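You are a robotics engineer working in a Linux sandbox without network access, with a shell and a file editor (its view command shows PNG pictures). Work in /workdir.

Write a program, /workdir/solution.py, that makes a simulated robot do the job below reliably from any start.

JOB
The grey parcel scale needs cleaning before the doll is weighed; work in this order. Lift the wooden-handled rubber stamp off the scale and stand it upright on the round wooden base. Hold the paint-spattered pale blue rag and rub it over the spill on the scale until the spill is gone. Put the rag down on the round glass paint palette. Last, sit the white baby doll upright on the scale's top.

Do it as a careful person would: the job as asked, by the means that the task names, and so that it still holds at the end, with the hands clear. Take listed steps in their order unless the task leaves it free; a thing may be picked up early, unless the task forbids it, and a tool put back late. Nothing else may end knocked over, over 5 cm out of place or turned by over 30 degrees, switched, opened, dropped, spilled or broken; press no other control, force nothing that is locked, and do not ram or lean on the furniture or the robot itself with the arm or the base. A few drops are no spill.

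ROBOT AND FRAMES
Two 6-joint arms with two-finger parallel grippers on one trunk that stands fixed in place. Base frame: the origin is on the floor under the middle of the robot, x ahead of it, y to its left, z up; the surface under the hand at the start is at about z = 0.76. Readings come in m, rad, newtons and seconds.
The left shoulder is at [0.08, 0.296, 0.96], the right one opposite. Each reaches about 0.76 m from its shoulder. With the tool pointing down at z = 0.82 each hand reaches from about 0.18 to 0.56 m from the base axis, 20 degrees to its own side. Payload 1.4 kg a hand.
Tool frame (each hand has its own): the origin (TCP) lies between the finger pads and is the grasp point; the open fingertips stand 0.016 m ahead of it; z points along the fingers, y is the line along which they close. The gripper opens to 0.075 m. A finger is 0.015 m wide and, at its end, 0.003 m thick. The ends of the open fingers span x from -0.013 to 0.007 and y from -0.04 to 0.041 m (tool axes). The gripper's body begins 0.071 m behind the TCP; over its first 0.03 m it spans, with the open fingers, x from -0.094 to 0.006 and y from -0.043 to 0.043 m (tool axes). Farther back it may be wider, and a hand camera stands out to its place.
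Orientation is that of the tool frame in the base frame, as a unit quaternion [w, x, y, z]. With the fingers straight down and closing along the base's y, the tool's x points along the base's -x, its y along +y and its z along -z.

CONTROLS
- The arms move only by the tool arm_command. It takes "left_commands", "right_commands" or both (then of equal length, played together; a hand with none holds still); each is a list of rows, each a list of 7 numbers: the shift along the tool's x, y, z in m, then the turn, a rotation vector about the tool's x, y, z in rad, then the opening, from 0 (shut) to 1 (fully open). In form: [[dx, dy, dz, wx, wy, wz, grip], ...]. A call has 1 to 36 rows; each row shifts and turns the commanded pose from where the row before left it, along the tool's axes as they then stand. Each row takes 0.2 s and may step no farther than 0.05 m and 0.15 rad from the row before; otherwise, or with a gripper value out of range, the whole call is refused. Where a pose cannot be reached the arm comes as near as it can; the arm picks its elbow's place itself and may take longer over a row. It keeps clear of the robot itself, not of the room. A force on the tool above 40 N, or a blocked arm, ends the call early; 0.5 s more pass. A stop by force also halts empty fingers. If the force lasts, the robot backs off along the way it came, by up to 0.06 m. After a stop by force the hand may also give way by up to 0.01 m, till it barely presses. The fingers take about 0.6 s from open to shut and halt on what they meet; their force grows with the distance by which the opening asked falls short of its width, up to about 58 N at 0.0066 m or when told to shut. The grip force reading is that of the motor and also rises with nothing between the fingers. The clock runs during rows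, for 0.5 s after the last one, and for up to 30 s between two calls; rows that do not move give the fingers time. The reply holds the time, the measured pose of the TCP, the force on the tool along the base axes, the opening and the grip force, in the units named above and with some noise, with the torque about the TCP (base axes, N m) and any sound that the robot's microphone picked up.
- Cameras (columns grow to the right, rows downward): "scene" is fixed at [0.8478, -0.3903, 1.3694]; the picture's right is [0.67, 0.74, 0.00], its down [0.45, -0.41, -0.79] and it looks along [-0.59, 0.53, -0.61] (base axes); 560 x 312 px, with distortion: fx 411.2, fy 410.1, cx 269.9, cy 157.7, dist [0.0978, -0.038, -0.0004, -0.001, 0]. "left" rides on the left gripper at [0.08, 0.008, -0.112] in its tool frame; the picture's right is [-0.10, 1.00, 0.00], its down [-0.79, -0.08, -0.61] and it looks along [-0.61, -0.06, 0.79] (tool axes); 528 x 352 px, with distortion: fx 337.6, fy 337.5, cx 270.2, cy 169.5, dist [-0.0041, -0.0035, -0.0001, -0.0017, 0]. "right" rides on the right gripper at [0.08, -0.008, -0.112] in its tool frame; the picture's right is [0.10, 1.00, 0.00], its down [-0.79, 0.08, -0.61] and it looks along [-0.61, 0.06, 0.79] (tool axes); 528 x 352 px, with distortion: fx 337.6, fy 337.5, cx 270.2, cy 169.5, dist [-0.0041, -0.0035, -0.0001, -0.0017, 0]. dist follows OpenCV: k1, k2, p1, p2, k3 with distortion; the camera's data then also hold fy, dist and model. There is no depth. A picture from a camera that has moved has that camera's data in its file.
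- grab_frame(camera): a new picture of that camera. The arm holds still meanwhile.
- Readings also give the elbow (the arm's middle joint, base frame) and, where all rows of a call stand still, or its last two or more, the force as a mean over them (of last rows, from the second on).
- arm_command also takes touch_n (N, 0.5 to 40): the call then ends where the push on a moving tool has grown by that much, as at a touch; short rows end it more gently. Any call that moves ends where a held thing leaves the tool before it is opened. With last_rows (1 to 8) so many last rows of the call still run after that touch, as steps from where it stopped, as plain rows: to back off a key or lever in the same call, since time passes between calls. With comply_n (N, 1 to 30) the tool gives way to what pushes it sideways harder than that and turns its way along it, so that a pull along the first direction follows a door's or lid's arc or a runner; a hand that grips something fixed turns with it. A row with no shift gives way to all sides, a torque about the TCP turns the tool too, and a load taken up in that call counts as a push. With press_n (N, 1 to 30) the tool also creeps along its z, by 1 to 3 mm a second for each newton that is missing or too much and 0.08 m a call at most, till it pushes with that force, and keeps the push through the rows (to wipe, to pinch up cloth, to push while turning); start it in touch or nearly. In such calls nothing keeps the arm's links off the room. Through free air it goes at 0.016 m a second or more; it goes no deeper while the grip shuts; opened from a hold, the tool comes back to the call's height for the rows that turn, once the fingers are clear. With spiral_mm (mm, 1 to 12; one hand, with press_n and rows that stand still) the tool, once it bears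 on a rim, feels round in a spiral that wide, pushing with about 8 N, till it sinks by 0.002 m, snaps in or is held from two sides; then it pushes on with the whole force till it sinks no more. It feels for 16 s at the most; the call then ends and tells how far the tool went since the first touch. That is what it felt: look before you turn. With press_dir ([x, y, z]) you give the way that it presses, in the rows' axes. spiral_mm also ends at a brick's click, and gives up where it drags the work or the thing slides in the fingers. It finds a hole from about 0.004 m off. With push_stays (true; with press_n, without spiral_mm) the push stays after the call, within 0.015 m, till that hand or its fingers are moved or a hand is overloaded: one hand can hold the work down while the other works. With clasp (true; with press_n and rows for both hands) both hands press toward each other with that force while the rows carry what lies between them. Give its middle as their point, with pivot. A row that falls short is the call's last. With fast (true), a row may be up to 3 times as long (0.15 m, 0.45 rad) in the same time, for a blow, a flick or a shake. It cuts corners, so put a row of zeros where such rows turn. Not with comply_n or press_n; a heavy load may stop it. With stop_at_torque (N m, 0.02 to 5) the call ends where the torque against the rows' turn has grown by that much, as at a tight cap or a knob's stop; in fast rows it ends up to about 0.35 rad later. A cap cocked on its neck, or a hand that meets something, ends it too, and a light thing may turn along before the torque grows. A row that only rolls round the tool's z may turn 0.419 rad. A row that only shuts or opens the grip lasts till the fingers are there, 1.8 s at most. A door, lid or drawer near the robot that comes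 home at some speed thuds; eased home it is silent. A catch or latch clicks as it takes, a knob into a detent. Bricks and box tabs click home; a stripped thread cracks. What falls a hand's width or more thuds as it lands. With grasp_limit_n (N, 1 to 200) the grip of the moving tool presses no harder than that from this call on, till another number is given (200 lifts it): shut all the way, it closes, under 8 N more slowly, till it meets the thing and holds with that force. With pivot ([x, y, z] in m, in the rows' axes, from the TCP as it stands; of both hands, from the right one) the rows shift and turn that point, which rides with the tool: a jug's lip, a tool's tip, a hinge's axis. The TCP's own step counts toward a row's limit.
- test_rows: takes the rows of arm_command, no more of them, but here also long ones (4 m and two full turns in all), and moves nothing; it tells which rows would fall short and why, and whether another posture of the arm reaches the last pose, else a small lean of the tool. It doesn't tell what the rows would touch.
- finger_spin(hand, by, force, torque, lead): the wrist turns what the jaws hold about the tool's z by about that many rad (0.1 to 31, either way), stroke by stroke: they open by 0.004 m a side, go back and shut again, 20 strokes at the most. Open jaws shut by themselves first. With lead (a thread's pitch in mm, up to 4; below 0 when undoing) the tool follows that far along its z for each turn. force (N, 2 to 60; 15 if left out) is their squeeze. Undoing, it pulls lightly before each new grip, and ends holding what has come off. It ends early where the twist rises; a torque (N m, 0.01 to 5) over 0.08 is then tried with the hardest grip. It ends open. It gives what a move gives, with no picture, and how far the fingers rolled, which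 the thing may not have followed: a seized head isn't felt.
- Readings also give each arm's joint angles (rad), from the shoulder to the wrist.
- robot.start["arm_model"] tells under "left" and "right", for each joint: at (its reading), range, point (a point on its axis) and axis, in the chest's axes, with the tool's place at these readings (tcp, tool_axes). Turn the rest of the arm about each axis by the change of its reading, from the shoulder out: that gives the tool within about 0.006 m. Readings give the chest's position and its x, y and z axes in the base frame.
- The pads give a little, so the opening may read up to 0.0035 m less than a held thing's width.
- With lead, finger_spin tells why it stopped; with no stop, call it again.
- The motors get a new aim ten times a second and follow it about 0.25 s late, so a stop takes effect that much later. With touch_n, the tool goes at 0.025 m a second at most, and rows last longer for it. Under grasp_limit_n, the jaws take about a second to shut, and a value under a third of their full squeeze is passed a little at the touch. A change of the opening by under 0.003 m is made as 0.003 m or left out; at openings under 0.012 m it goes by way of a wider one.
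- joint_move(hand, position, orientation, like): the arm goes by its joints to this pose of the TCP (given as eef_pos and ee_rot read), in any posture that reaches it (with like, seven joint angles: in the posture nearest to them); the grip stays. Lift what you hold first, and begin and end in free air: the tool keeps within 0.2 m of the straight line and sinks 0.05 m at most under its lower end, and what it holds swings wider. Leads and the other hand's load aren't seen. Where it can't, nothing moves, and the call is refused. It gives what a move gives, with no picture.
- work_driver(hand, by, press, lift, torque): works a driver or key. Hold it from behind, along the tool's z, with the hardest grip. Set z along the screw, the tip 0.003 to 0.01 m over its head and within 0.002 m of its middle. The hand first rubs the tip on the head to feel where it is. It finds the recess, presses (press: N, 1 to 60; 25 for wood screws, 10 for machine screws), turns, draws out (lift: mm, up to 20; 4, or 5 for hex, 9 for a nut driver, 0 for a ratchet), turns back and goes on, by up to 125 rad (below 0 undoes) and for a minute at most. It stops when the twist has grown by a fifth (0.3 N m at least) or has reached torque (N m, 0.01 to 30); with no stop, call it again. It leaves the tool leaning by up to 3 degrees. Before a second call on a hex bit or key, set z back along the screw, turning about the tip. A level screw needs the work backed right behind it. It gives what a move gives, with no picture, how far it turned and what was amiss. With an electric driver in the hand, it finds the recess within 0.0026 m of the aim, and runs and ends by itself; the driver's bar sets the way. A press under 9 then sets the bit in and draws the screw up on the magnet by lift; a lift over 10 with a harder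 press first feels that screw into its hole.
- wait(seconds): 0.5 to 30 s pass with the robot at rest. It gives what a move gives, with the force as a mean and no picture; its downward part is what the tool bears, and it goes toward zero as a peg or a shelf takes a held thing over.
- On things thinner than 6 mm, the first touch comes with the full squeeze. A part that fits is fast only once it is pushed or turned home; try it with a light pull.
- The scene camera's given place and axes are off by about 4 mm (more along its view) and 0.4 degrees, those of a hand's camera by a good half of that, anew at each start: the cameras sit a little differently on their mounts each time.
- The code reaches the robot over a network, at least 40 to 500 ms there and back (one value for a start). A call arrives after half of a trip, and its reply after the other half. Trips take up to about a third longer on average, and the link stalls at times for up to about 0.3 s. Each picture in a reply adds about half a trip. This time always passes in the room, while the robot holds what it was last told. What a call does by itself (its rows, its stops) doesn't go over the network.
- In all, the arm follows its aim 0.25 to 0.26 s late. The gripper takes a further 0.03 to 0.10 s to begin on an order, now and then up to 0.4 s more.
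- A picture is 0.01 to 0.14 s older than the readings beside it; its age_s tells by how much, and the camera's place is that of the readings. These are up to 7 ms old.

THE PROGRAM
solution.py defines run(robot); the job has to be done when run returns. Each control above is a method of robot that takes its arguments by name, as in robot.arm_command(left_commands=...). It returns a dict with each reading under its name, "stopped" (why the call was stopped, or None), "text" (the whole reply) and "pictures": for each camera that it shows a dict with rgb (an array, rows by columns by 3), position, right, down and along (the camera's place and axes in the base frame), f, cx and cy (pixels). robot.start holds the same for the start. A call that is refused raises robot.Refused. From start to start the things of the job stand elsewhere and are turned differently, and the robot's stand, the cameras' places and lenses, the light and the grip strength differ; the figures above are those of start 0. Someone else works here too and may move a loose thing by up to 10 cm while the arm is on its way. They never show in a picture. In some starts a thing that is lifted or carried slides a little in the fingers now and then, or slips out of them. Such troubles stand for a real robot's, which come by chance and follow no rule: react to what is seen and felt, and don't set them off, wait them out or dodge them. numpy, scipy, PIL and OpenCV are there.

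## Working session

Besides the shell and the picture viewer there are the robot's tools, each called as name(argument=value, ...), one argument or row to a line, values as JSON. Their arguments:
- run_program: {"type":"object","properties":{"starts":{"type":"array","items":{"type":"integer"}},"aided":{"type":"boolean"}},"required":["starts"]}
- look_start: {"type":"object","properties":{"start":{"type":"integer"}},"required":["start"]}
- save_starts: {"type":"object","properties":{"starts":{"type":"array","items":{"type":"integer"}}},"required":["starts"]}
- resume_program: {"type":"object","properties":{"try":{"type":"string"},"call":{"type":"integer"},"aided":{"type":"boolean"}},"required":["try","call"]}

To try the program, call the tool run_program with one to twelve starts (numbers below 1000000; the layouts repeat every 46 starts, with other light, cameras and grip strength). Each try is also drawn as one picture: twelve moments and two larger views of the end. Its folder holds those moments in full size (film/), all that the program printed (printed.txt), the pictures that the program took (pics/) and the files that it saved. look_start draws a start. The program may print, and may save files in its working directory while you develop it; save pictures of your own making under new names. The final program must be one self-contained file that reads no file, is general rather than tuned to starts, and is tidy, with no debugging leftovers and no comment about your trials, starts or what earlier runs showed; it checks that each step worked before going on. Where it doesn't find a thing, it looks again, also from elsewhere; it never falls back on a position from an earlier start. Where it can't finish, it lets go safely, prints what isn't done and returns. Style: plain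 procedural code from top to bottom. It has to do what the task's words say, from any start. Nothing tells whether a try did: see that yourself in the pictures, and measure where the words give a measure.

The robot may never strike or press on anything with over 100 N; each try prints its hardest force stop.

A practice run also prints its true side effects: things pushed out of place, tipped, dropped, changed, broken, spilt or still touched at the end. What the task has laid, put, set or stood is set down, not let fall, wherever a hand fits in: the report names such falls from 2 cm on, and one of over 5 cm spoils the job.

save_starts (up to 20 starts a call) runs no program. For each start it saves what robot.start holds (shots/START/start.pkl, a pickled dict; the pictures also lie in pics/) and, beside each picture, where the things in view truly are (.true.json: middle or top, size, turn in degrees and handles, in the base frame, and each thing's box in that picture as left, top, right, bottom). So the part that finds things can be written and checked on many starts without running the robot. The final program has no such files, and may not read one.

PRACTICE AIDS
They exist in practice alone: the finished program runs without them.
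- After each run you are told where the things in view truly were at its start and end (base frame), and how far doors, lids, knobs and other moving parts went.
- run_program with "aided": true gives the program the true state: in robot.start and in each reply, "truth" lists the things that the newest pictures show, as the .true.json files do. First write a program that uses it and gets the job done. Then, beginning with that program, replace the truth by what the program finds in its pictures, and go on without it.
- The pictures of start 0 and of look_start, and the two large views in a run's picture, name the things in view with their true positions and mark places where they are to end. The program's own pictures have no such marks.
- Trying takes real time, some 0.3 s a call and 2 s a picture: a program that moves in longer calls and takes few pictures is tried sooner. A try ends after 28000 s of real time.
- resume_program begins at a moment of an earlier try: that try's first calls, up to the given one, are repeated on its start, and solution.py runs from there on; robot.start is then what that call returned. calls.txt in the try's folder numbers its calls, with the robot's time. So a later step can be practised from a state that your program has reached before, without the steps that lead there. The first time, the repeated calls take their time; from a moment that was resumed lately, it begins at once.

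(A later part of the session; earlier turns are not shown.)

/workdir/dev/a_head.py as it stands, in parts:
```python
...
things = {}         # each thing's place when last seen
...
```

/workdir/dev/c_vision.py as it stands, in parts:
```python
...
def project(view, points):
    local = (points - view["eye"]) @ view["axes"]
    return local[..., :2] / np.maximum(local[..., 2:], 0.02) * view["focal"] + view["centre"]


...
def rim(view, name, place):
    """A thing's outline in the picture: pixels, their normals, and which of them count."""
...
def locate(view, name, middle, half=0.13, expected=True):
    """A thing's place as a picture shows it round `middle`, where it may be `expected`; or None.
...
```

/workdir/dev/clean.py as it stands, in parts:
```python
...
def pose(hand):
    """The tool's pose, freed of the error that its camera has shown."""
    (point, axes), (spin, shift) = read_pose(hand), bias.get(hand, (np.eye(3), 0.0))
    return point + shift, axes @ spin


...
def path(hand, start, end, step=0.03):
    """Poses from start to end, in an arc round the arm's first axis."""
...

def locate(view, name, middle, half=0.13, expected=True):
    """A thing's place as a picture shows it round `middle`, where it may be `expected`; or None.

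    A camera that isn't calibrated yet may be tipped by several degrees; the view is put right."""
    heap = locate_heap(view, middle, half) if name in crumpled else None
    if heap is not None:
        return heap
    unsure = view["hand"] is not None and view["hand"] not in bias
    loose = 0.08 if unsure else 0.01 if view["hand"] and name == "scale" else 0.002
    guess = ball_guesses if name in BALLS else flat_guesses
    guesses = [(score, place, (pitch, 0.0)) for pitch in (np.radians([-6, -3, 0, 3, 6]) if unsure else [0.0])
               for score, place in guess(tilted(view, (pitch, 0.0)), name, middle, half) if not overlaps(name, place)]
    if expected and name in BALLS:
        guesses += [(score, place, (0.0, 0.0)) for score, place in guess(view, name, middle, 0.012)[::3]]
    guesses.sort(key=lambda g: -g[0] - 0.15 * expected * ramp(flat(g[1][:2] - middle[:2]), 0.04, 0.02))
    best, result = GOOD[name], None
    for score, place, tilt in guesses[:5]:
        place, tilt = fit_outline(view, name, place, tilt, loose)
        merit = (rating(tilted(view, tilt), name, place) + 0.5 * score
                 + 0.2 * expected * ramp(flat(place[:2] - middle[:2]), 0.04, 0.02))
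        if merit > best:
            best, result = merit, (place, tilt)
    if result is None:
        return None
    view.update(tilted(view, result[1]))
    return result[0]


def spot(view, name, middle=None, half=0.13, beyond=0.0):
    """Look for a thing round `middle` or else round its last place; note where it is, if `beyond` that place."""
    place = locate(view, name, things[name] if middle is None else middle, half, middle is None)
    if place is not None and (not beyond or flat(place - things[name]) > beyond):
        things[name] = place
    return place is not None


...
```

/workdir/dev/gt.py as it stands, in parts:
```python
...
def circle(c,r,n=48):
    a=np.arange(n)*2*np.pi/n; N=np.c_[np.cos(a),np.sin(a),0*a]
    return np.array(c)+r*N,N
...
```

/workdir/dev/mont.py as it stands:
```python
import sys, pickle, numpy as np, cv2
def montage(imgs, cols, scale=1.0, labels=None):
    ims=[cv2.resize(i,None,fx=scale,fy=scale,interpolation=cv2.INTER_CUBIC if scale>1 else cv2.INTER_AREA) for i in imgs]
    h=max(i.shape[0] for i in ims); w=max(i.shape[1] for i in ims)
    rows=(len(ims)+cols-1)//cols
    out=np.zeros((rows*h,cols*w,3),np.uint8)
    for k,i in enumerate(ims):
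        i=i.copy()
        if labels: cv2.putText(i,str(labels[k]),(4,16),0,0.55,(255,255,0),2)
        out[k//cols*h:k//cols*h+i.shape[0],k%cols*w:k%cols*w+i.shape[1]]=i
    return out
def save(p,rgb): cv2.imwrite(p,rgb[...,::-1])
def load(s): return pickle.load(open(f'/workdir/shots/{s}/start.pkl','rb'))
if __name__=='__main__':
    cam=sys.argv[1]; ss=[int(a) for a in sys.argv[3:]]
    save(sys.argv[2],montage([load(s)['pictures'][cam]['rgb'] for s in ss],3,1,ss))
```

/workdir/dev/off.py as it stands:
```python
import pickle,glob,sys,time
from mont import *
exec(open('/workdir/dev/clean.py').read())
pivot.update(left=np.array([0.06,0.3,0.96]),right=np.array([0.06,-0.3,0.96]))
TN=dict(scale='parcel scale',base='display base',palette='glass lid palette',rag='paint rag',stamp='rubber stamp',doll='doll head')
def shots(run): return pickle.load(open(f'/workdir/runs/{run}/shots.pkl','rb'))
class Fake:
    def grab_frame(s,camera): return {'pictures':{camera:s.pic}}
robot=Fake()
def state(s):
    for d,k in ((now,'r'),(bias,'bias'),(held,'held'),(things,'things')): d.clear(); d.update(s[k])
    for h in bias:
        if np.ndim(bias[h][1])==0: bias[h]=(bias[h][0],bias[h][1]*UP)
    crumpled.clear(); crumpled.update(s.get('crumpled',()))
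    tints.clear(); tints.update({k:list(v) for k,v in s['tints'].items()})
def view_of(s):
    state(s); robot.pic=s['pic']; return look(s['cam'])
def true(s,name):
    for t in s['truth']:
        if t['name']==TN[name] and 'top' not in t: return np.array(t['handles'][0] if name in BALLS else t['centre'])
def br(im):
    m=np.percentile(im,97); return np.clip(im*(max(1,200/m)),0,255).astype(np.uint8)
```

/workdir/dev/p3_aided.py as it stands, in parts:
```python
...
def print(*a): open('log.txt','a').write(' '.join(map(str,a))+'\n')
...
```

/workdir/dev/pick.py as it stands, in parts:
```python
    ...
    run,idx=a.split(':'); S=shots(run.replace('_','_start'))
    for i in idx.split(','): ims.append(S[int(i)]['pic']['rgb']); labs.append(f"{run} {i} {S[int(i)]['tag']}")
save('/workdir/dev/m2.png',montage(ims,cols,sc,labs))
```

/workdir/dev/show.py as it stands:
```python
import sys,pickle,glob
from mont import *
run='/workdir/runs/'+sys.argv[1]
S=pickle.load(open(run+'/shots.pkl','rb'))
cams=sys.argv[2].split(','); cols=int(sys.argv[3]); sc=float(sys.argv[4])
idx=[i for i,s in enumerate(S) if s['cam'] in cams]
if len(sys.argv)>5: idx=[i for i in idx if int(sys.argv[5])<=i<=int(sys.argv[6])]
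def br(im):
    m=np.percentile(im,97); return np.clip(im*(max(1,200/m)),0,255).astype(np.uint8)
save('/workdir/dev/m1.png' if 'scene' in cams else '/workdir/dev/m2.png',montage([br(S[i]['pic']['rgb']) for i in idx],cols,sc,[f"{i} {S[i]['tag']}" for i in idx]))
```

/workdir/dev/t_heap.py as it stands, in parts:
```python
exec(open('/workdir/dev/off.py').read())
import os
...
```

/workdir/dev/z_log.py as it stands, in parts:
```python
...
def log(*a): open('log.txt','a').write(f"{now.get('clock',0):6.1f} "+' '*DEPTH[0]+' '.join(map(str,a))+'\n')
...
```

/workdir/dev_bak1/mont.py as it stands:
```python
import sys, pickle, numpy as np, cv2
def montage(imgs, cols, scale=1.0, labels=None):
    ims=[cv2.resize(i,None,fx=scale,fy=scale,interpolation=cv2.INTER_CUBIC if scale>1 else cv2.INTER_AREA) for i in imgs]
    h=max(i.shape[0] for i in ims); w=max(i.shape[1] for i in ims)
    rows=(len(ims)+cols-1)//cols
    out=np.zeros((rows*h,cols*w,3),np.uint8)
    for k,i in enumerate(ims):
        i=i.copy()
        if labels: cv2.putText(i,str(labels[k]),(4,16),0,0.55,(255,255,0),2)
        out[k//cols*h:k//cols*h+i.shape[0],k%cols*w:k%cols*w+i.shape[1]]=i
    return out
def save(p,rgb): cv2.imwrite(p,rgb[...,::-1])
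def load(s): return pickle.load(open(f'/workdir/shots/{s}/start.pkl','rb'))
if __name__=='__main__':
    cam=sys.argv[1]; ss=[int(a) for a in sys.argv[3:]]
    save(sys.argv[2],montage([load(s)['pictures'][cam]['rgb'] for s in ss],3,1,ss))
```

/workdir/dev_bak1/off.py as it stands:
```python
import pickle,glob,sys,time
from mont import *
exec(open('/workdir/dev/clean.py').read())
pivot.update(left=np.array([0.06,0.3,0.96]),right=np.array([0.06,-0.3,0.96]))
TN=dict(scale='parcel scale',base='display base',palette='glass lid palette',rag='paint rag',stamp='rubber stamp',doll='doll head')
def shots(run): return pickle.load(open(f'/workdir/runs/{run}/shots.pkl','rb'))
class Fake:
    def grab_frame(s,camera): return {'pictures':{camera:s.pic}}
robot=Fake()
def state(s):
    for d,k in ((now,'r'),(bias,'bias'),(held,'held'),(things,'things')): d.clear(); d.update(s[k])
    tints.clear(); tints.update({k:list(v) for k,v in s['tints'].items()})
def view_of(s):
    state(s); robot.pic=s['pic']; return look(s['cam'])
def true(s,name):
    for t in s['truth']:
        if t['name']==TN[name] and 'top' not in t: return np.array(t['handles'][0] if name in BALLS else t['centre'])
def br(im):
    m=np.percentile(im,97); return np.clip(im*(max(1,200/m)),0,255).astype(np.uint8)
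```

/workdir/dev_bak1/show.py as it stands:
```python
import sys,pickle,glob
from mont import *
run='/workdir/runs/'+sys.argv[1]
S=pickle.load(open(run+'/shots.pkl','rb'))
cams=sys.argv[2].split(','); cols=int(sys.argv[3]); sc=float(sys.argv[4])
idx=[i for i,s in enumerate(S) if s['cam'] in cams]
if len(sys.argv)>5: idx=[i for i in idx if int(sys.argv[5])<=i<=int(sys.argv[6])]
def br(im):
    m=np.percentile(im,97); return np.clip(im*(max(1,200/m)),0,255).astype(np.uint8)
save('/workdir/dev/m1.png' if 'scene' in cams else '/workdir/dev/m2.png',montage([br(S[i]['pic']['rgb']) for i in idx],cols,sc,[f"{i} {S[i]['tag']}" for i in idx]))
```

View /workdir/runs/013_start433/film.png

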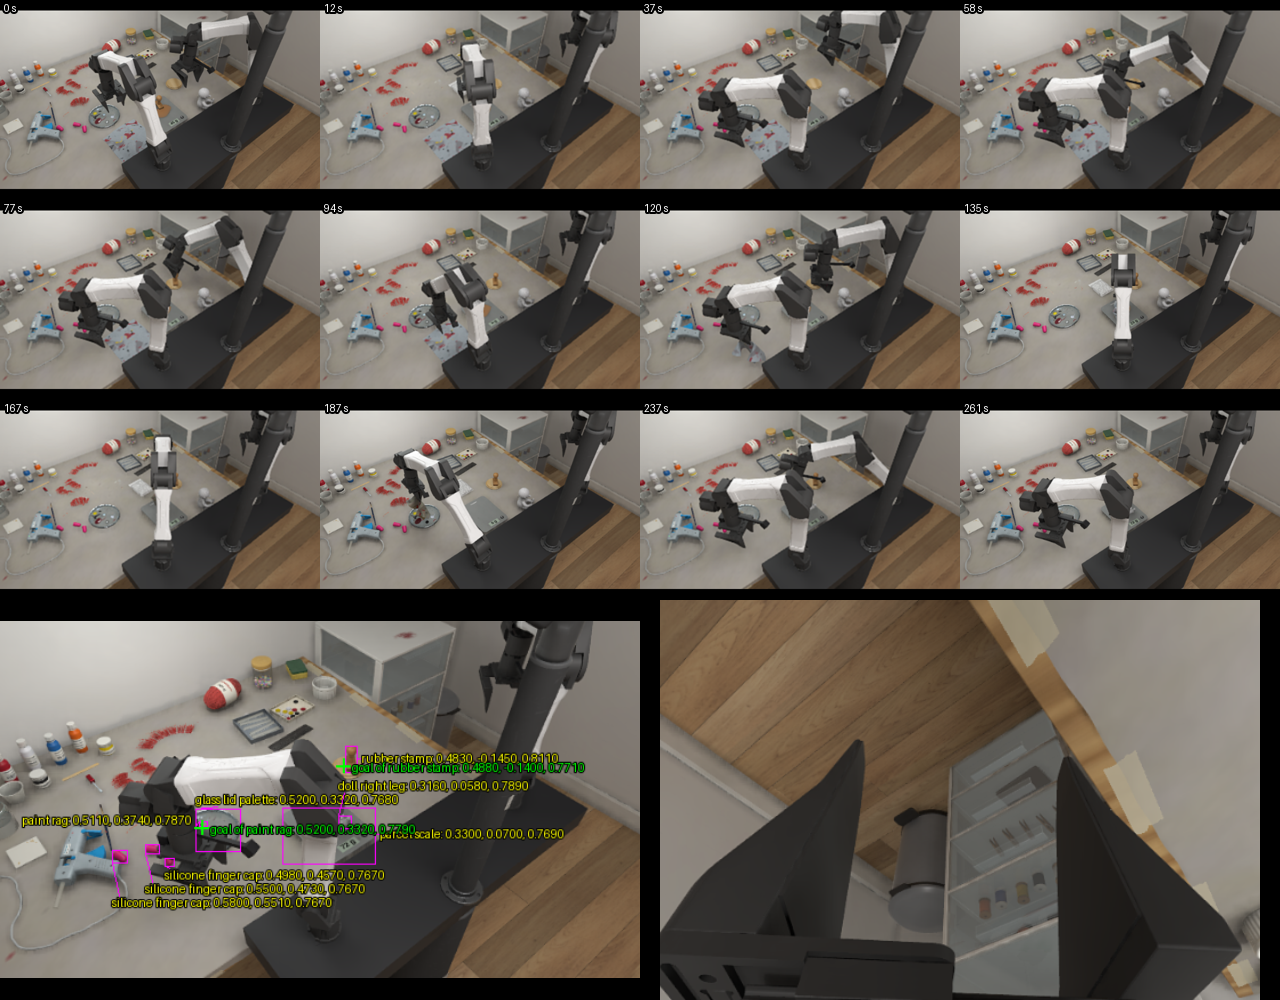

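```bash
cd /workdir/runs && sed -n '/> stand_on right doll/,/END/p' 013_start470/log.txt | cut -c1-220; echo; sed -n '/> stand_on right stamp/,/< stand_on/p' 013_start245/log.txt | cut -c1-170; grep -h "bias" 013_start245/log.txt
```

```text
 239.4 > stand_on right doll scale 0.035
 239.4  > find scale right
 243.2   spot scale #32 right [0.288, 0.073, 0.779, 0.012] r [0.82] other 0.17 shift [-2  2 -1] err None 0.4s
 243.2  < find view 
 243.2  > find doll right
 247.0   spot doll #33 right [0.327, -0.293, 0.852, -0.274] r [0.72] other None shift [ 8  1 -9] err None 0.6s
 247.0  < find view 
 247.0  > plan_carry right doll scale
 247.0  < plan_carry (0.140,<(3, 3)>) tcp [0.252, -0.298, 0.976] op 0.0749 0.0 Fz 2.0
 247.0  > grasp right doll <(3, 3)>
 249.6   spot doll #34 right [0.326, -0.291, 0.854, -0.258] r [0.7] other None shift [-1  2  2] err None 0.7s
 252.1   spot doll #35 right [0.329, -0.29, 0.853, -0.417] r [0.59] other None shift [ 3  1 -1] err None 0.7s
 254.8   spot doll #36 right [0.332, -0.295, 0.853, -0.515] r [0.59] other 0.47 shift [ 3 -4  0] err None 0.9s
 258.0   spot doll #37 right [0.321, -0.295, 0.861, -0.271] r [0.58] other None shift [-12  -1   7] err None 0.8s
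 261.1   spot doll #38 right [0.319, -0.294, 0.862, -0.462] r [0.68] other None shift [-1  1  2] err None 0.8s
 264.2  < grasp True tcp [0.319, -0.295, 0.859] op 0.0549 26.1 Fz 0.1 
 264.2  > carry_over right scale 0.140 [-0.008, -0.002, 0.007]
 268.6   STOP right doll None ['stopped in row 4 (right hand): the held thing left the tool; the commanded pose is now the measured one'] [0.316, -0.295, 0.9] 0.0
 268.6  < carry_over False tcp [0.316, -0.295, 0.9] op 0.0 45.5 Fz 1.8 
 268.6  > stands_on right doll scale 0.035
 268.6   > find scale right
 272.3    spot scale #39 right [0.288, 0.073, 0.779, 0.008] r [0.83] other 0.15 shift [0 0 0] err None 0.5s
 272.3   < find view 
 272.3   MISS doll #39 right  r [0] other 0.34 shift None err None 0.5s
 272.3  < stands_on False tcp [0.237, -0.015, 0.984] op 0.075 0.1 Fz -1.6
 272.3  > find scale right
 274.6   spot scale #40 right [0.287, 0.074, 0.779, 0.01] r [0.82] other 0.16 shift [0 0 0] err None 0.5s
 274.6  < find view 
 274.6  > find doll right
 278.4   spot doll #41 right [0.333, -0.293, 0.852, -0.37] r [0.71] other None shift [ 17   2 -10] err None 0.7s
 278.4  < find view 
 278.4  > plan_carry right doll scale
 278.4  < plan_carry (0.140,<(3, 3)>) tcp [0.248, -0.296, 0.97] op 0.075 0.0 Fz 2.4
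 278.4  > grasp right doll <(3, 3)>
 281.2   spot doll #42 right [0.333, -0.293, 0.853, -0.283] r [0.73] other None shift [0 0 1] err None 0.8s
 284.8   spot doll #43 right [0.335, -0.292, 0.854, -0.733] r [0.7] other None shift [2 1 1] err None 0.9s
 287.6   spot doll #44 right [0.339, -0.295, 0.853, 0.649] r [0.55] other 0.46 shift [ 4 -3 -1] err None 1.0s
 290.8   spot doll #45 right [0.339, -0.296, 0.854, 0.723] r [0.54] other 0.43 shift [ 0 -1  1] err None 1.0s
 294.0  < grasp True tcp [0.341, -0.294, 0.851] op 0.0535 28.2 Fz 0.5 
 294.0  > carry_over right scale 0.140 [0.008, -0.001, -0.001]
 296.7   > look_past_load right scale 0.140 0.900
 300.1    spot scale #46 right [0.287, 0.075, 0.777, 0.007] r [0.74] other 0.1 shift [ 0  1 -2] err None 0.5s
 300.1   < look_past_load True tcp [0.269, -0.089, 0.906] op 0.0535 28.6 Fz -2.5
 305.1   > has_moved scale
 305.1    spot scale #47 scene [0.287, 0.074, 0.778, 0.013] r [0.46] other 0.22 shift [ 0  0 -1] err None 0.5s
 305.1   < has_moved False 
 305.1  < carry_over True tcp [0.311, 0.08, 0.899] op 0.0535 28.9 Fz -3.4 
 305.1  > set_down right
 305.1   > feel_down right 0.840
 317.3   < feel_down True tcp [0.313, 0.085, 0.872] op 0.0535 28.5 Fz 7.5
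 321.0  < set_down None tcp [0.303, 0.074, 0.93] op 0.075 0.1 Fz -3.6 
 321.0  > stands_on right doll scale 0.035
 321.0   > find scale right
 323.3    spot scale #48 right [0.287, 0.074, 0.779, 0.012] r [0.68] other 0.15 shift [0 1 0] err None 0.5s
 323.3   < find view 
 323.3   spot doll #48 right [0.307, 0.077, 0.878, -0.029] r [0.74] other 0.39 shift [-6 -7  6] err None 0.6s
 323.3  < stands_on True tcp [0.236, -0.012, 0.973] op 0.075 0.2 Fz 3.4
 323.3 < stand_on True tcp [0.236, -0.012, 0.973] op 0.075 0.2 Fz 3.4
 328.6 END

  29.3 > stand_on right stamp base 0.025
  29.3  > find base right
  32.4   spot base #5 right [0.486, -0.017, 0.774, -0.13] r [0.8] other 0.1 shift [-15  10   2] err None 0.7s
  32.4  < find view 
  32.4  > find stamp right
  35.2   spot stamp #6 right [0.399, 0.18, 0.838, -0.0] r [0.98] other 0.34 shift [49  7 -1] err None 0.5s
  37.5   spot stamp #7 right [0.403, 0.186, 0.831, 0.0] r [0.97] other None shift [ 5  6 -7] err None 1.3s
  37.5  < find view 
  37.5  > plan_carry right stamp base
  37.5  < plan_carry (0.803,<(3, 3)>) tcp [0.291, 0.028, 0.977] op 0.0749 0.1 Fz -2.8
  37.5  > grasp right stamp <(3, 3)>
  45.0   spot stamp #8 right [0.405, 0.176, 0.828, -0.0] r [0.95] other None shift [ 2 -9 -3] err None 0.6s
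  47.9   spot stamp #9 right [0.404, 0.18, 0.826, 0.0] r [0.89] other 0.5 shift [-1  3 -2] err None 1.8s
  52.0   MISS stamp #10 right  r [0] other 0.53 shift None err None 0.8s
  56.3  < grasp True tcp [0.407, 0.183, 0.826] op 0.03 26.6 Fz 0.8 
  56.3  > carry_over right base 0.803 [0.004, -0.003, -0.005]
  59.1   > look_past_load right base 0.803 0.861
  67.5    spot base #11 right [0.462, -0.04, 0.771, 1.227] r [0.62] other 0.43 shift [-24 -23  -2] err None 0.3s
  67.5   < look_past_load True tcp [0.451, -0.162, 0.869] op 0.03 26.5 Fz 2.4
  72.3   > has_moved base
  72.3    spot base #12 scene [0.501, -0.027, 0.772, -0.03] r [0.87] other 0.31 shift [39 14  1] err None 0.2s
  72.3   < has_moved False 
  72.3  < carry_over True tcp [0.463, -0.045, 0.86] op 0.03 26.6 Fz -0.1 
  72.3  > set_down right
  72.3   > feel_down right 0.801
  93.4   < feel_down True tcp [0.475, -0.038, 0.818] op 0.03 27.2 Fz 6.8
  97.5  < set_down None tcp [0.436, -0.078, 0.862] op 0.0749 0.0 Fz -2.0 
  97.5  > stands_on right stamp base 0.025
  97.5   > find base right
 101.4    spot base #13 right [0.486, -0.015, 0.774, 0.008] r [0.61] other 0.17 shift [25 25  3] err None 0.2s
 101.4   < find view 
 101.4   spot stamp #13 right [0.471, -0.044, 0.832, -0.0] r [0.97] other 0.43 shift [-4 -6 14] err None 0.4s
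 101.4  < stands_on False tcp [0.359, -0.108, 0.981] op 0.0749 0.0 Fz -3.0
 101.4  > find base right
 103.7   spot base #14 right [0.487, -0.016, 0.774, 0.043] r [0.59] other 0.19 shift [ 0 -1  0] err None 0.2s
 103.7  < find view 
 103.7  > find stamp right
 105.6   spot stamp #15 right [0.472, -0.045, 0.832, -0.0] r [0.96] other None shift [ 2 -1  0] err None 0.4s
 105.6  < find view 
 105.6  > plan_carry right stamp base
 105.6  < plan_carry (0.384,<(3, 3)>) tcp [0.364, -0.108, 0.971] op 0.0749 0.2 Fz 1.9
 105.6  > grasp right stamp <(3, 3)>
 110.1   spot stamp #16 right [0.473, -0.045, 0.826, -0.0] r [0.98] other None shift [ 1  0 -7] err None 0.5s
 113.0   spot stamp #17 right [0.473, -0.045, 0.826, 0.0] r [1.0] other None shift [0 1 1] err None 0.8s
 117.0   spot stamp #18 right [0.472, -0.045, 0.827, -0.0] r [0.98] other 0.39 shift [-1  0  1] err None 0.6s
 121.3  < grasp True tcp [0.476, -0.042, 0.824] op 0.0304 27.2 Fz 0.9 
 121.3  > carry_over right base 0.384 [0.004, 0.003, -0.009]
 124.3   > look_past_load right base 0.384 0.861
 127.1    spot base #19 right [0.485, -0.013, 0.767, -0.393] r [0.78] other 0.06 shift [-1  3 -7] err None 0.2s
 127.1   < look_past_load True tcp [0.451, -0.162, 0.865] op 0.0304 27.4 Fz -1.4
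 132.2   > has_moved base
 132.2    spot base #20 scene [0.501, -0.027, 0.772, 0.085] r [0.69] other 0.33 shift [ 14 -12  -2] err None 0.2s
 132.2   < has_moved False 
 132.2  < carry_over True tcp [0.492, -0.013, 0.862] op 0.0304 27.5 Fz -1.3 
 132.2  > set_down right
 132.2   > feel_down right 0.801
 151.0   < feel_down True tcp [0.495, -0.01, 0.823] op 0.03 27.1 Fz 6.2
 155.4  < set_down None tcp [0.47, -0.026, 0.874] op 0.0746 0.0 Fz -0.2 
 155.4  > stands_on right stamp base 0.025
 155.4   > find base right
 158.6    spot base #21 right [0.488, -0.017, 0.774, -0.08] r [0.64] other 0.02 shift [ 1 -1  0] err None 0.2s
 158.6   < find view 
 158.6   spot stamp #21 right [0.496, -0.009, 0.826, -0.0] r [0.99] other 0.43 shift [2 1 2] err None 0.4s
 158.6  < stands_on True tcp [0.365, -0.093, 0.975] op 0.0746 0.0 Fz -1.8
 158.6 < stand_on True tcp [0.365, -0.093, 0.975] op 0.0746 0.0 Fz -1.8
  12.7 < calibrate True bias [ 0.   3.8 -2.6] [0.002, 0.007, 0.006]
  24.9 < calibrate True bias [ 2.5 -5.9 -3.8] [-0.004, 0.031, -0.0]
```

```bash
cd /workdir/runs && grep -n -B6 -A6 "left the tool" 013_start470/calls.txt | cut -c1-260; cd ../dev; python show.py 013_start470 right 4 0.6 33 44
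```

```text
(no output)
```

View /workdir/dev/m2.png

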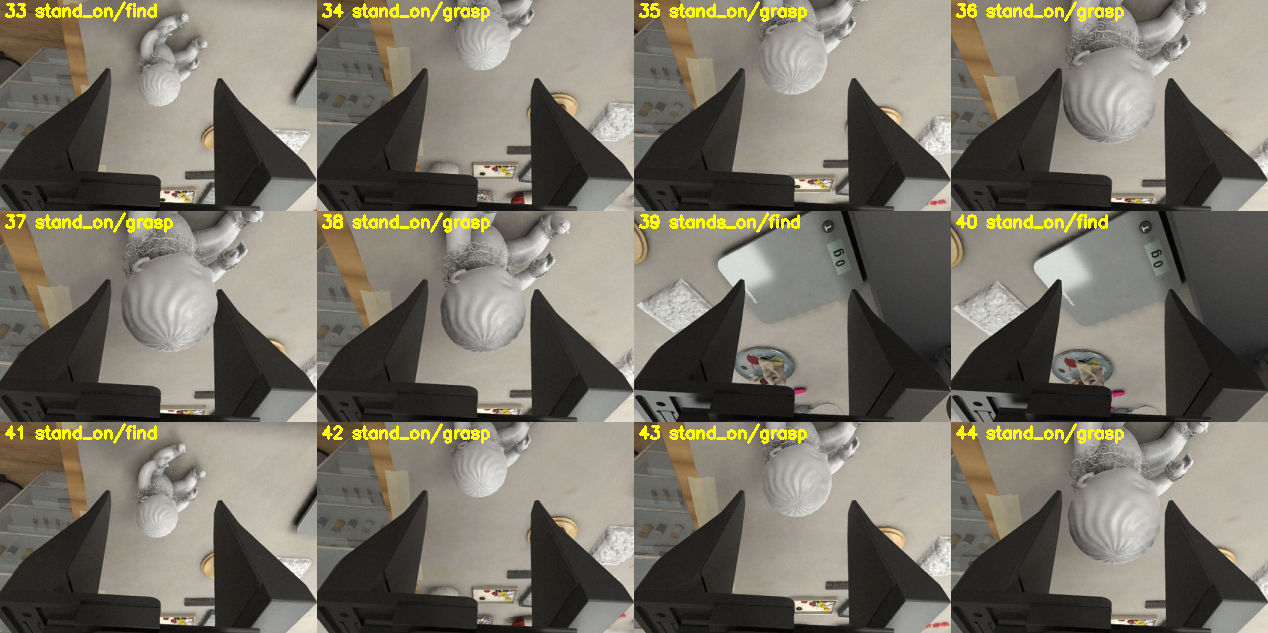

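```bash
cd /workdir/runs && sed -n '150,200p' 013_start470/calls.txt | cut -c1-200; cat 013_start470/printed.txt | head; grep -h "spot \(doll\|stamp\)" 013_start*/log.txt | awk '{print}' | grep -E "shift \[ *-?[0-9]+ +-?[0-9]+ +-?[0-9]+\]" | python -c "
import sys,re
for l in sys.stdin:
    m=re.search(r'shift \[ *(-?\d+) +(-?\d+) +(-?\d+)\]',l); a=[int(x) for x in m.groups()]
    if 'doll' in l and max(map(abs,a))>14: print(l[:140].rstrip())
"
```

```text
150 234.0 s arm_command
151 235.3 s arm_command
152 236.7 s arm_command
153 237.0 s grab_frame
154 239.4 s arm_command
155 243.2 s arm_command
156 243.4 s grab_frame
157 244.2 s test_rows
158 247.0 s arm_command
159 247.2 s grab_frame
160 248.2 s test_rows
161 248.4 s test_rows
162 249.6 s arm_command
163 249.8 s grab_frame
164 252.1 s arm_command
165 252.4 s grab_frame
166 254.8 s arm_command
167 255.1 s grab_frame
168 257.0 s arm_command
169 258.0 s arm_command
170 258.2 s grab_frame
171 260.1 s arm_command
172 261.1 s arm_command
173 261.3 s grab_frame
174 264.2 s arm_command
175 266.4 s arm_command
176 268.6 s wait
177 269.8 s arm_command
178 272.3 s arm_command
179 272.5 s grab_frame
180 274.6 s arm_command
181 274.9 s grab_frame
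182 275.7 s test_rows
183 278.4 s arm_command
184 278.7 s grab_frame
185 279.7 s test_rows
186 280.0 s test_rows
187 281.2 s arm_command
188 281.4 s grab_frame
189 283.8 s arm_command
190 284.8 s arm_command
191 285.0 s grab_frame
192 287.6 s arm_command
193 287.8 s grab_frame
194 289.9 s arm_command
195 290.8 s arm_command
196 291.1 s grab_frame
197 294.0 s arm_command
198 295.7 s arm_command
199 296.7 s arm_command
200 296.9 s test_rows
Done: find the things
Done: stand the stamp on the wooden base
Done: wipe the spill off the scale
Done: put the rag on the palette
Done: sit the doll on the scale
 213.1   spot doll #37 right [0.297, 0.119, 0.877, -0.318] r [0.72] other 0.36 shift [  1 -16   3] err None 0.6s
  29.3  spot doll #4 right [0.313, -0.009, 0.853, -0.539] r [0.69] other None shift [ 0 19 -7] err None 0.7s
 213.1   spot doll #38 right [0.317, 0.189, 0.869, -0.315] r [0.73] other 0.72 shift [ 15  12 -12] err None 0.9s
 208.9   spot doll #30 right [0.255, -0.135, 0.851, -0.458] r [0.71] other None shift [ 12  10 -18] err None 1.0s
 278.4   spot doll #41 right [0.333, -0.293, 0.852, -0.37] r [0.71] other None shift [ 17   2 -10] err None 0.7s
  26.7  spot doll #4 right [0.247, -0.187, 0.868, 0.631] r [0.74] other 0.21 shift [-12  20   8] err None 1.3s
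 221.0   spot doll #34 right [0.307, 0.066, 0.885, -0.735] r [0.76] other 0.28 shift [  8 -17  11] err None 0.7s
```

```bash
cd /workdir/dev && cat > v_fit.py <<'EOF'
exec(open('/workdir/dev/off.py').read())
name=sys.argv[1]; ims=[];labs=[]
for a in sys.argv[2:]:
    run,idx=a.split(':'); S=shots(run.replace('_','_start'))
    for i in map(int,idx.split(',')):
        s=S[i]; v=view_of(s); last=things[name].copy(); p=locate(v,name,last); im=br(s['pic']['rgb']).copy()
        for q,c in ((last,(0,0,255)),(p,(255,0,0))):
            if q is None: continue
            px,_,free=rim(v,name,q)
            for x,f in zip(px,free): cv2.circle(im,tuple(np.round(x).astype(int).tolist()),2 if f else 1,c,-1)
        h=v['hand']; tcp,ax=pose(h); cv2.drawMarker(im,tuple(project(v,tcp).astype(int).tolist()),(0,255,0))
        print(i,None if p is None else (1e3*(p[:3]-tcp)@ax).round(1),p,s['pic'].get('age_s'),tcp.round(4))
        ims.append(im); labs.append(f'{run} {i}')
save('/workdir/dev/m2.png',montage(ims,3,0.8,labs))
EOF
python v_fit.py doll 013_470:35,36,37,38,44,45
```

```text
35 [-1.5 -1.7 50. ] [ 0.32896955 -0.29025771  0.85301226 -0.41725385] 0.043 [ 0.3204 -0.2888  0.9023]
36 [-3.  -4.6 -2.5] [ 0.33242569 -0.29464359  0.8534435  -0.51492082] 0.038 [ 0.3297 -0.2901  0.8506]
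37 [ 10.6   1.3 -11.7] [ 0.3208865  -0.29520375  0.8608132  -0.27050387] 0.039 [ 0.3331 -0.2962  0.8507]
38 [-0.2  1.5 -3.8] [ 0.3194977  -0.29436765  0.86234753 -0.46191795] 0.032 [ 0.3199 -0.2959  0.8586]
44 [-4.  -3.1 -0.3] [ 0.3393092  -0.29528742  0.85291607  0.64861245] 0.028 [ 0.3354 -0.2923  0.8521]
45 [ 1.4 -1.7 -3.1] [ 0.33891853 -0.29619682  0.85365446  0.72334767] 0.022 [ 0.3407 -0.2944  0.8508]
```

View /workdir/dev/m2.png

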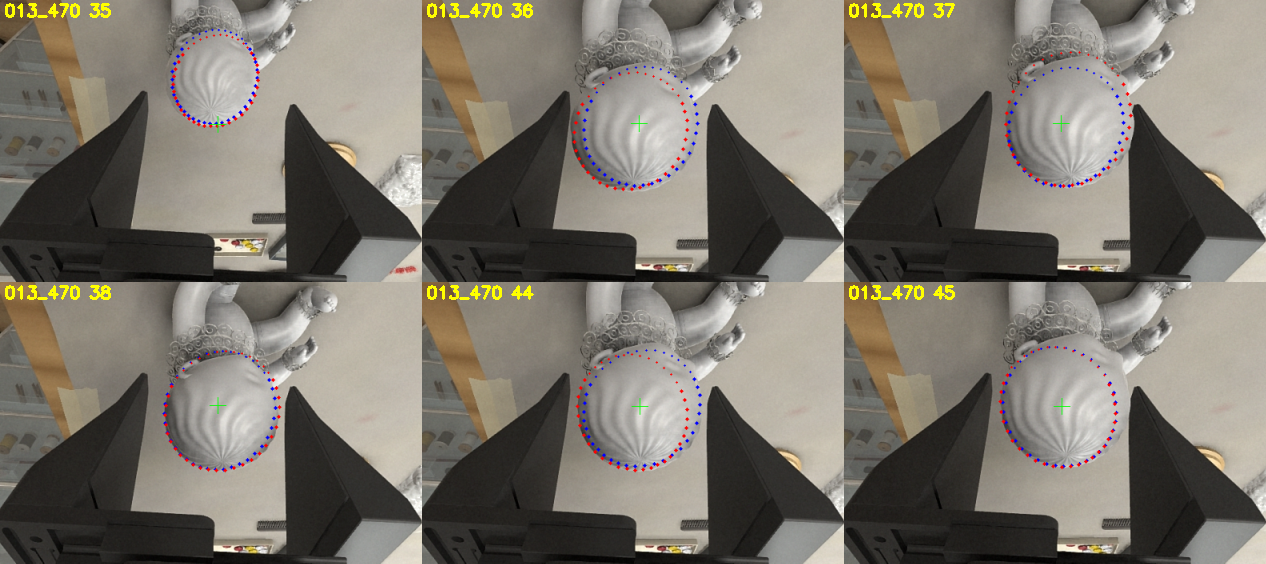

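```bash
cd /workdir/dev && cat > t_lean.py <<'EOF'
exec(open('/workdir/dev/off.py').read())
import os
src=open('clean.py').read(); i=src.index('def locate('); body=src[i:src.index('def spot(')]
line=[l for l in body.split('\n') if l.strip().startswith('loose =')][0]
exec(body.replace(line,'    loose = LOOSE'))
res={}
for run in sorted(glob.glob('/workdir/runs/01[123]*')):
    S=shots(os.path.basename(run))
    for i,s in enumerate(S):
        if s['tag'].endswith('look_past_load'):
            name='base' if s['held']['right']=='stamp' else 'scale'; out=[]
            for LOOSE in (0.002,0.01,0.03,0.06):
                v=view_of(s); p=locate(v,name,things[name]); d=None if p is None else (1e3*(p-things[name])[:2]).round().astype(int).tolist()
                out.append(d); res.setdefault((name,LOOSE),[]).append(np.nan if d is None else np.hypot(*d))
            lean=np.degrees(np.arccos(-pose('right')[1][2,2]))
            print(os.path.basename(run),i,name,int(lean),out)
for k,v in res.items(): print(k,np.isnan(v).sum(),np.nanmean(v).round(1),np.nanmax(v).round(1))
EOF
python t_lean.py
```

```text
011_start460008 11 base 22 [[1, 1], [3, 2], [3, 2], [3, 1]]
011_start460008 34 scale 16 [[1, 7], [1, 7], [1, 8], [1, 7]]
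011_start46006 11 base 16 [[-1, 0], [-1, 0], [1, 1], [-2, -2]]
011_start46006 33 scale 16 [[-3, 6], [-4, 6], [-5, 6], [-5, 6]]
011_start46006 42 scale 16 [[-4, 6], [-4, 6], [-5, 7], [-6, 7]]
011_start46006 50 scale 16 [[-4, 7], [-5, 7], [-6, 7], [-6, 7]]
011_start46006 60 scale 16 [[-4, 6], [-4, 7], [-5, 7], [-6, 7]]
011_start46006 69 scale 16 [[-4, 6], [-4, 6], [-5, 6], [-5, 6]]
011_start4604 12 base 16 [[3, 2], [3, 3], [4, 3], [4, 0]]
011_start470 13 base 8 [[8, 2], [8, 2], [5, 4], [4, 4]]
011_start470 34 scale 8 [[0, 0], [-1, 0], [-3, 2], [-4, 3]]
011_start470 36 scale 7 [[-34, -9], [-36, -8], [-36, -8], [-37, -7]]
011_start470 38 scale 7 [[-30, -10], [-31, -9], [-32, -9], [-33, -9]]
011_start470 48 scale 8 [[0, 1], [-1, 1], [-3, 3], [-3, 3]]
011_start920009 12 base 40 [[12, 8], [11, 8], [11, 9], [7, 8]]
011_start920009 20 base 40 [[10, 8], [10, 8], [10, 9], [8, 8]]
011_start920009 40 scale 28 [[-2, 1], [-2, 1], [-3, 1], [-3, 1]]
011_start92007 12 base 33 [[24, 12], [23, 12], [22, 12], [13, 11]]
011_start92007 22 base 15 [[9, 14], [9, 14], [9, 15], [4, 13]]
011_start92007 44 scale 22 [[1, 2], [1, 2], [1, 1], [0, 1]]
011_start9205 13 base 34 [[-3, 4], [-2, 5], [-2, 5], [-2, 6]]
011_start931 12 base 16 [[2, -3], [3, -4], [5, -3], [5, -4]]
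011_start931 35 scale 8 [[-10, 6], [-9, 6], [-8, 6], [-8, 6]]
011_start931 43 scale 8 [[-10, 6], [-10, 6], [-10, 6], [-10, 6]]
011_start931 53 scale 8 [[-10, 6], [-10, 6], [-10, 6], [-10, 6]]
012_start46006 11 base 22 [[-2, -1], [-2, -1], [-2, -1], [-3, -2]]
012_start46006 50 scale 22 [[-3, 6], [-3, 6], [-4, 7], [-4, 7]]
012_start4604 12 base 22 [[4, 8], [3, 8], [3, 9], [4, 11]]
012_start4604 44 scale 15 [[1, 6], [1, 6], [1, 6], [2, 6]]
012_start462 21 base 46 [[13, 7], [12, 7], [12, 7], [11, 7]]
012_start462 51 scale 34 [[1, 0], [1, 0], [0, -1], [0, -1]]
012_start470 13 base 16 [[4, 3], [3, 2], [6, 3], [5, 3]]
012_start9205 11 base 41 [[-7, -1], [-4, 1], [0, 4], [0, 5]]
012_start9205 41 scale 27 [[-5, 7], [-5, 5], [-4, 4], [-4, 3]]
012_start923 13 base 16 [[2, 7], [3, 6], [8, 8], [10, 9]]
012_start923 45 scale 8 [[-2, 3], [-2, 4], [-3, 4], [-4, 5]]
013_start104 12 base 34 [[1, 6], [1, 6], [3, 6], [2, 7]]
013_start104 34 scale 23 [[0, 9], [0, 9], [-1, 9], [-1, 9]]
013_start151 12 base 22 [[5, 8], [4, 8], [0, 9], [-1, 10]]
013_start151 35 scale 17 [[4, 3], [4, 3], [2, 3], [1, 4]]
013_start198 12 base 21 [[-2, 3], [-3, 4], [-3, 4], [-4, 3]]
013_start198 33 scale 16 [[-1, 5], [-1, 5], [-3, 6], [-3, 6]]
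013_start245 11 base 47 [[-24, -23], [-23, -22], [-20, -18], [-6, -3]]
013_start245 19 base 22 [[-1, 3], [0, 5], [1, 6], [2, 6]]
013_start245 40 scale 34 [None, None, None, [-6, -24]]
013_start245 41 scale 33 [[-5, 12], [-4, 12], [-3, 11], [-3, 12]]
013_start292 12 base 35 [[-16, -8], [-11, -5], [0, 4], [2, 6]]
013_start292 34 scale 28 [[-4, 11], [-4, 12], [-4, 12], [-4, 13]]
013_start339 12 base 22 [[0, 3], [-1, 3], [-1, 4], [-1, 4]]
013_start339 33 scale 16 [[-1, 6], [-1, 6], [-2, 6], [-3, 6]]
013_start386 12 base 28 [[-1, 1], [-1, 1], [-1, 2], [-2, 3]]
013_start386 36 scale 28 [[-2, 9], [-2, 9], [-3, 9], [-4, 9]]
013_start433 13 base 16 [[15, 4], [12, 4], [16, 4], [17, 5]]
013_start433 37 scale 16 [[-7, 5], [-6, 4], [-6, 4], [-6, 4]]
013_start470 13 base 16 [[5, 4], [4, 3], [6, 3], [4, 3]]
013_start470 46 scale 8 [[0, 1], [0, 1], [-1, 2], [-2, 2]]
013_start57 11 base 16 [[-2, -4], [1, -3], [4, -2], [9, -3]]
013_start57 32 scale 8 [[-10, 9], [-9, 9], [-8, 9], [-8, 9]]
('base', 0.002) 0 9.0 33.2
('base', 0.01) 0 8.5 31.8
('base', 0.03) 0 8.8 26.9
('base', 0.06) 0 8.0 17.7
('scale', 0.002) 1 8.6 35.2
('scale', 0.01) 1 8.7 36.9
('scale', 0.03) 1 9.1 36.9
('scale', 0.06) 0 9.8 37.7
```

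```bash
cd /workdir/dev && cat > t_gr.py <<'EOF'
import glob,re,os
for run in sorted(glob.glob('/workdir/runs/01[123]*')):
    L=open(run+'/log.txt').read().split('\n'); out=[]
    for i,l in enumerate(L):
        if '> grasp right doll' in l:
            j=i-1
            while 'spot doll' not in L[j]: j-=1
            seq=[L[j]]; j=i+1
            while '< grasp' not in L[j]: seq.append(L[j]); j+=1
            P=[[float(x) for x in re.search(r'right \[([^\]]*)\]',s).group(1).split(',')] for s in seq if 'spot' in s]
            print(os.path.basename(run)[:16].ljust(16),' '.join(f"({int(1e3*(p[0]-P[0][0])):3d},{int(1e3*(p[2]-0.86)):3d})" for p in P), re.search(r'op (\S+)',L[j]).group(1))
EOF
python t_gr.py; cat t_size.py
```

```text
011_start460008  (  0, -8) ( -1, -3) ( -9,  6) (-10,  6) ( -2, -4) (  2, -4) (  4, -6) 0.0517
011_start46006   (  0,  8) ( 11, -7) (  3,  1) ( 11, -6) ( 11, -5) ( 11, -5) 0.0536
011_start46006   (  0,  1) (  7, -7) ( -2,  1) ( -2,  1) (  7, -6) (  5, -4) 0.054
011_start46006   (  0,  8) ( 11, -7) ( 10, -7) ( 11, -6) ( 10, -4) 0.0536
011_start46006   (  0,  1) (  7, -7) ( -1,  1) ( -1,  1) (  7, -6) (  6, -5) (  6, -5) 0.054
011_start46006   (  0, -7) ( -2, -6) (-10,  1) ( -9,  1) ( -3, -5) ( -2, -5) 0.054
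011_start470     (  0, -8) (  0, -7) ( -7,  3) ( -8,  3) ( -7,  1) 0.0547
011_start470     (  0, -8) (  1, -8) (  2, -6) (  5, -7) (  5, -7) ( -5,  0) 0.0535
011_start920009  (  0, -6) (  5, -7) (  4, -7) (  4, -4) 0.0536
011_start92007   (  0, -9) (  3,  0) (  0,  2) ( -5,  5) (  1,  3) ( -4,  4) 0.0542
011_start931     (  0,  2) (  7,-10) ( -1,  2) ( -2,  2) (  8, -7) (  8, -5) (  8, -6) 0.0535
011_start931     (  0,  2) (  0,  1) ( -1,  1) (  8, -6) (  8, -5) 0.0535
011_start931     (  0, -9) ( -1,-10) ( -9,  2) (  1, -9) ( -8,  2) (  1, -7) (  3, -8) 0.0529
012_start46006   (  0,  8) (  2,  1) ( 10, -6) (  1,  1) (  1,  1) ( 10, -5) (  9, -4) 0.0544
012_start4604    (  0, -8) (  0, -7) (-11,  7) ( -1, -4) ( -2, -1) ( -6,  2) (  0, -3) (  6, -6) 0.0534
012_start462     (  0,  0) ( 13, -6) ( 13, -6) ( 10, -5) (  5, -2) (  6, -2) 0.0538
012_start9205    (  0, -8) ( -2,-10) ( -4, -8) (-11, -4) ( -3, -6) ( -7, -4) 0.0536
012_start923     (  0, -8) ( -1, -8) (  0, -8) (  2, -8) 0.0536
013_start104     (  0, -5) (  6, -8) (  5, -9) ( -6,  0) (  5, -5) (  3, -4) 0.0532
013_start151     (  0, -9) ( -3, -1) ( -2, -5) ( -4, -1) ( -2, -5) ( -1, -6) ( -1, -4) 0.0492
013_start198     (  0, -9) (  0, -8) (  0, -8) ( -1, -6) ( -1, -5) 0.0533
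013_start245     (  0,  0) ( -5, -8) ( -3,-10) ( -5, -8) 0.0548
013_start292     (  0, -7) (  1, -9) ( -2, -7) ( -6, -5) ( -1, -6) ( -4, -5) 0.0536
013_start339     (  0, -6) ( -4,  1) ( -5,  0) ( -6,  1) (-10,  1) 0.0548
013_start386     (  0, -5) (  5, -8) (  8, -9) (  6, -6) (  6, -8) (  1, -3) ( -2, -2) (  6, -5) 0.0547
013_start433     (  0,  9) ( 12, -9) ( 12, -8) (  6,  0) (  5,  0) ( 10, -2) ( 15, -5) ( 18, -6) 0.0519
013_start470     (  0, -8) ( -1, -6) (  2, -7) (  5, -7) ( -6,  1) ( -8,  2) 0.0549
013_start470     (  0, -8) (  0, -7) (  2, -6) (  6, -7) (  6, -6) 0.0535
013_start57      (  0,  3) ( -1,  2) ( -1,  2) (  6, -4) (  8, -5) 0.0535
from off import *
def gview(n,i,s):
    x=GT[n,i][0]; v=view(s); P,A=tcp(s['r'],s['cam']); Q=A@rv(x[:3])@A.T
    v.update(axes=Q@v['axes'],eye=P+Q@(v['eye']-P)+x[3:],tcp=P+x[3:]); return v
if __name__=='__main__':
  for name,tags in (('stamp',('scale','stamp far')),('doll',('doll far',))):
    for tag in tags:
      E=[]
      for n,i,s in tagged(tag,'hand'):
        if GT[n,i][1]<35 or GT[n,i][2]>0.5: continue
        v=gview(n,i,s); T=true(s,name); yaw=np.radians(tr(s,'baby doll')['yaw']) if name=='doll' else 0
        M.TRUST[name]=300
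        for dy in ((0,np.pi/2) if name=='doll' else (0,)):
            p,t,seen,q=M.fit_outline(v,name,np.r_[M.ball_guesses(v,name,T,0.008)[3][1][:2],T[2],yaw+dy])
            ray=(T-v['eye']); d=np.linalg.norm(ray); ray/=d; e=p[:3]-T; side=np.cross(ray,[0,0,1]); side/=np.linalg.norm(side)
            row=[100*e@ray/d,1e3*e@side,1e3*e@np.cross(side,ray)]
            if dy==0: E.append(row)
            if name=='doll': print(n,round(np.degrees(yaw)),'fit yaw-true',round((np.degrees(p[3]-yaw)+90)%180-90),np.round(row,1),'q %.2f'%q,end=' | ' if dy==0 else '\n')
      print(name,tag,len(E),'dist%,side,up: med',np.median(E,0).round(1),'sd',np.std(E,0).round(1))
```

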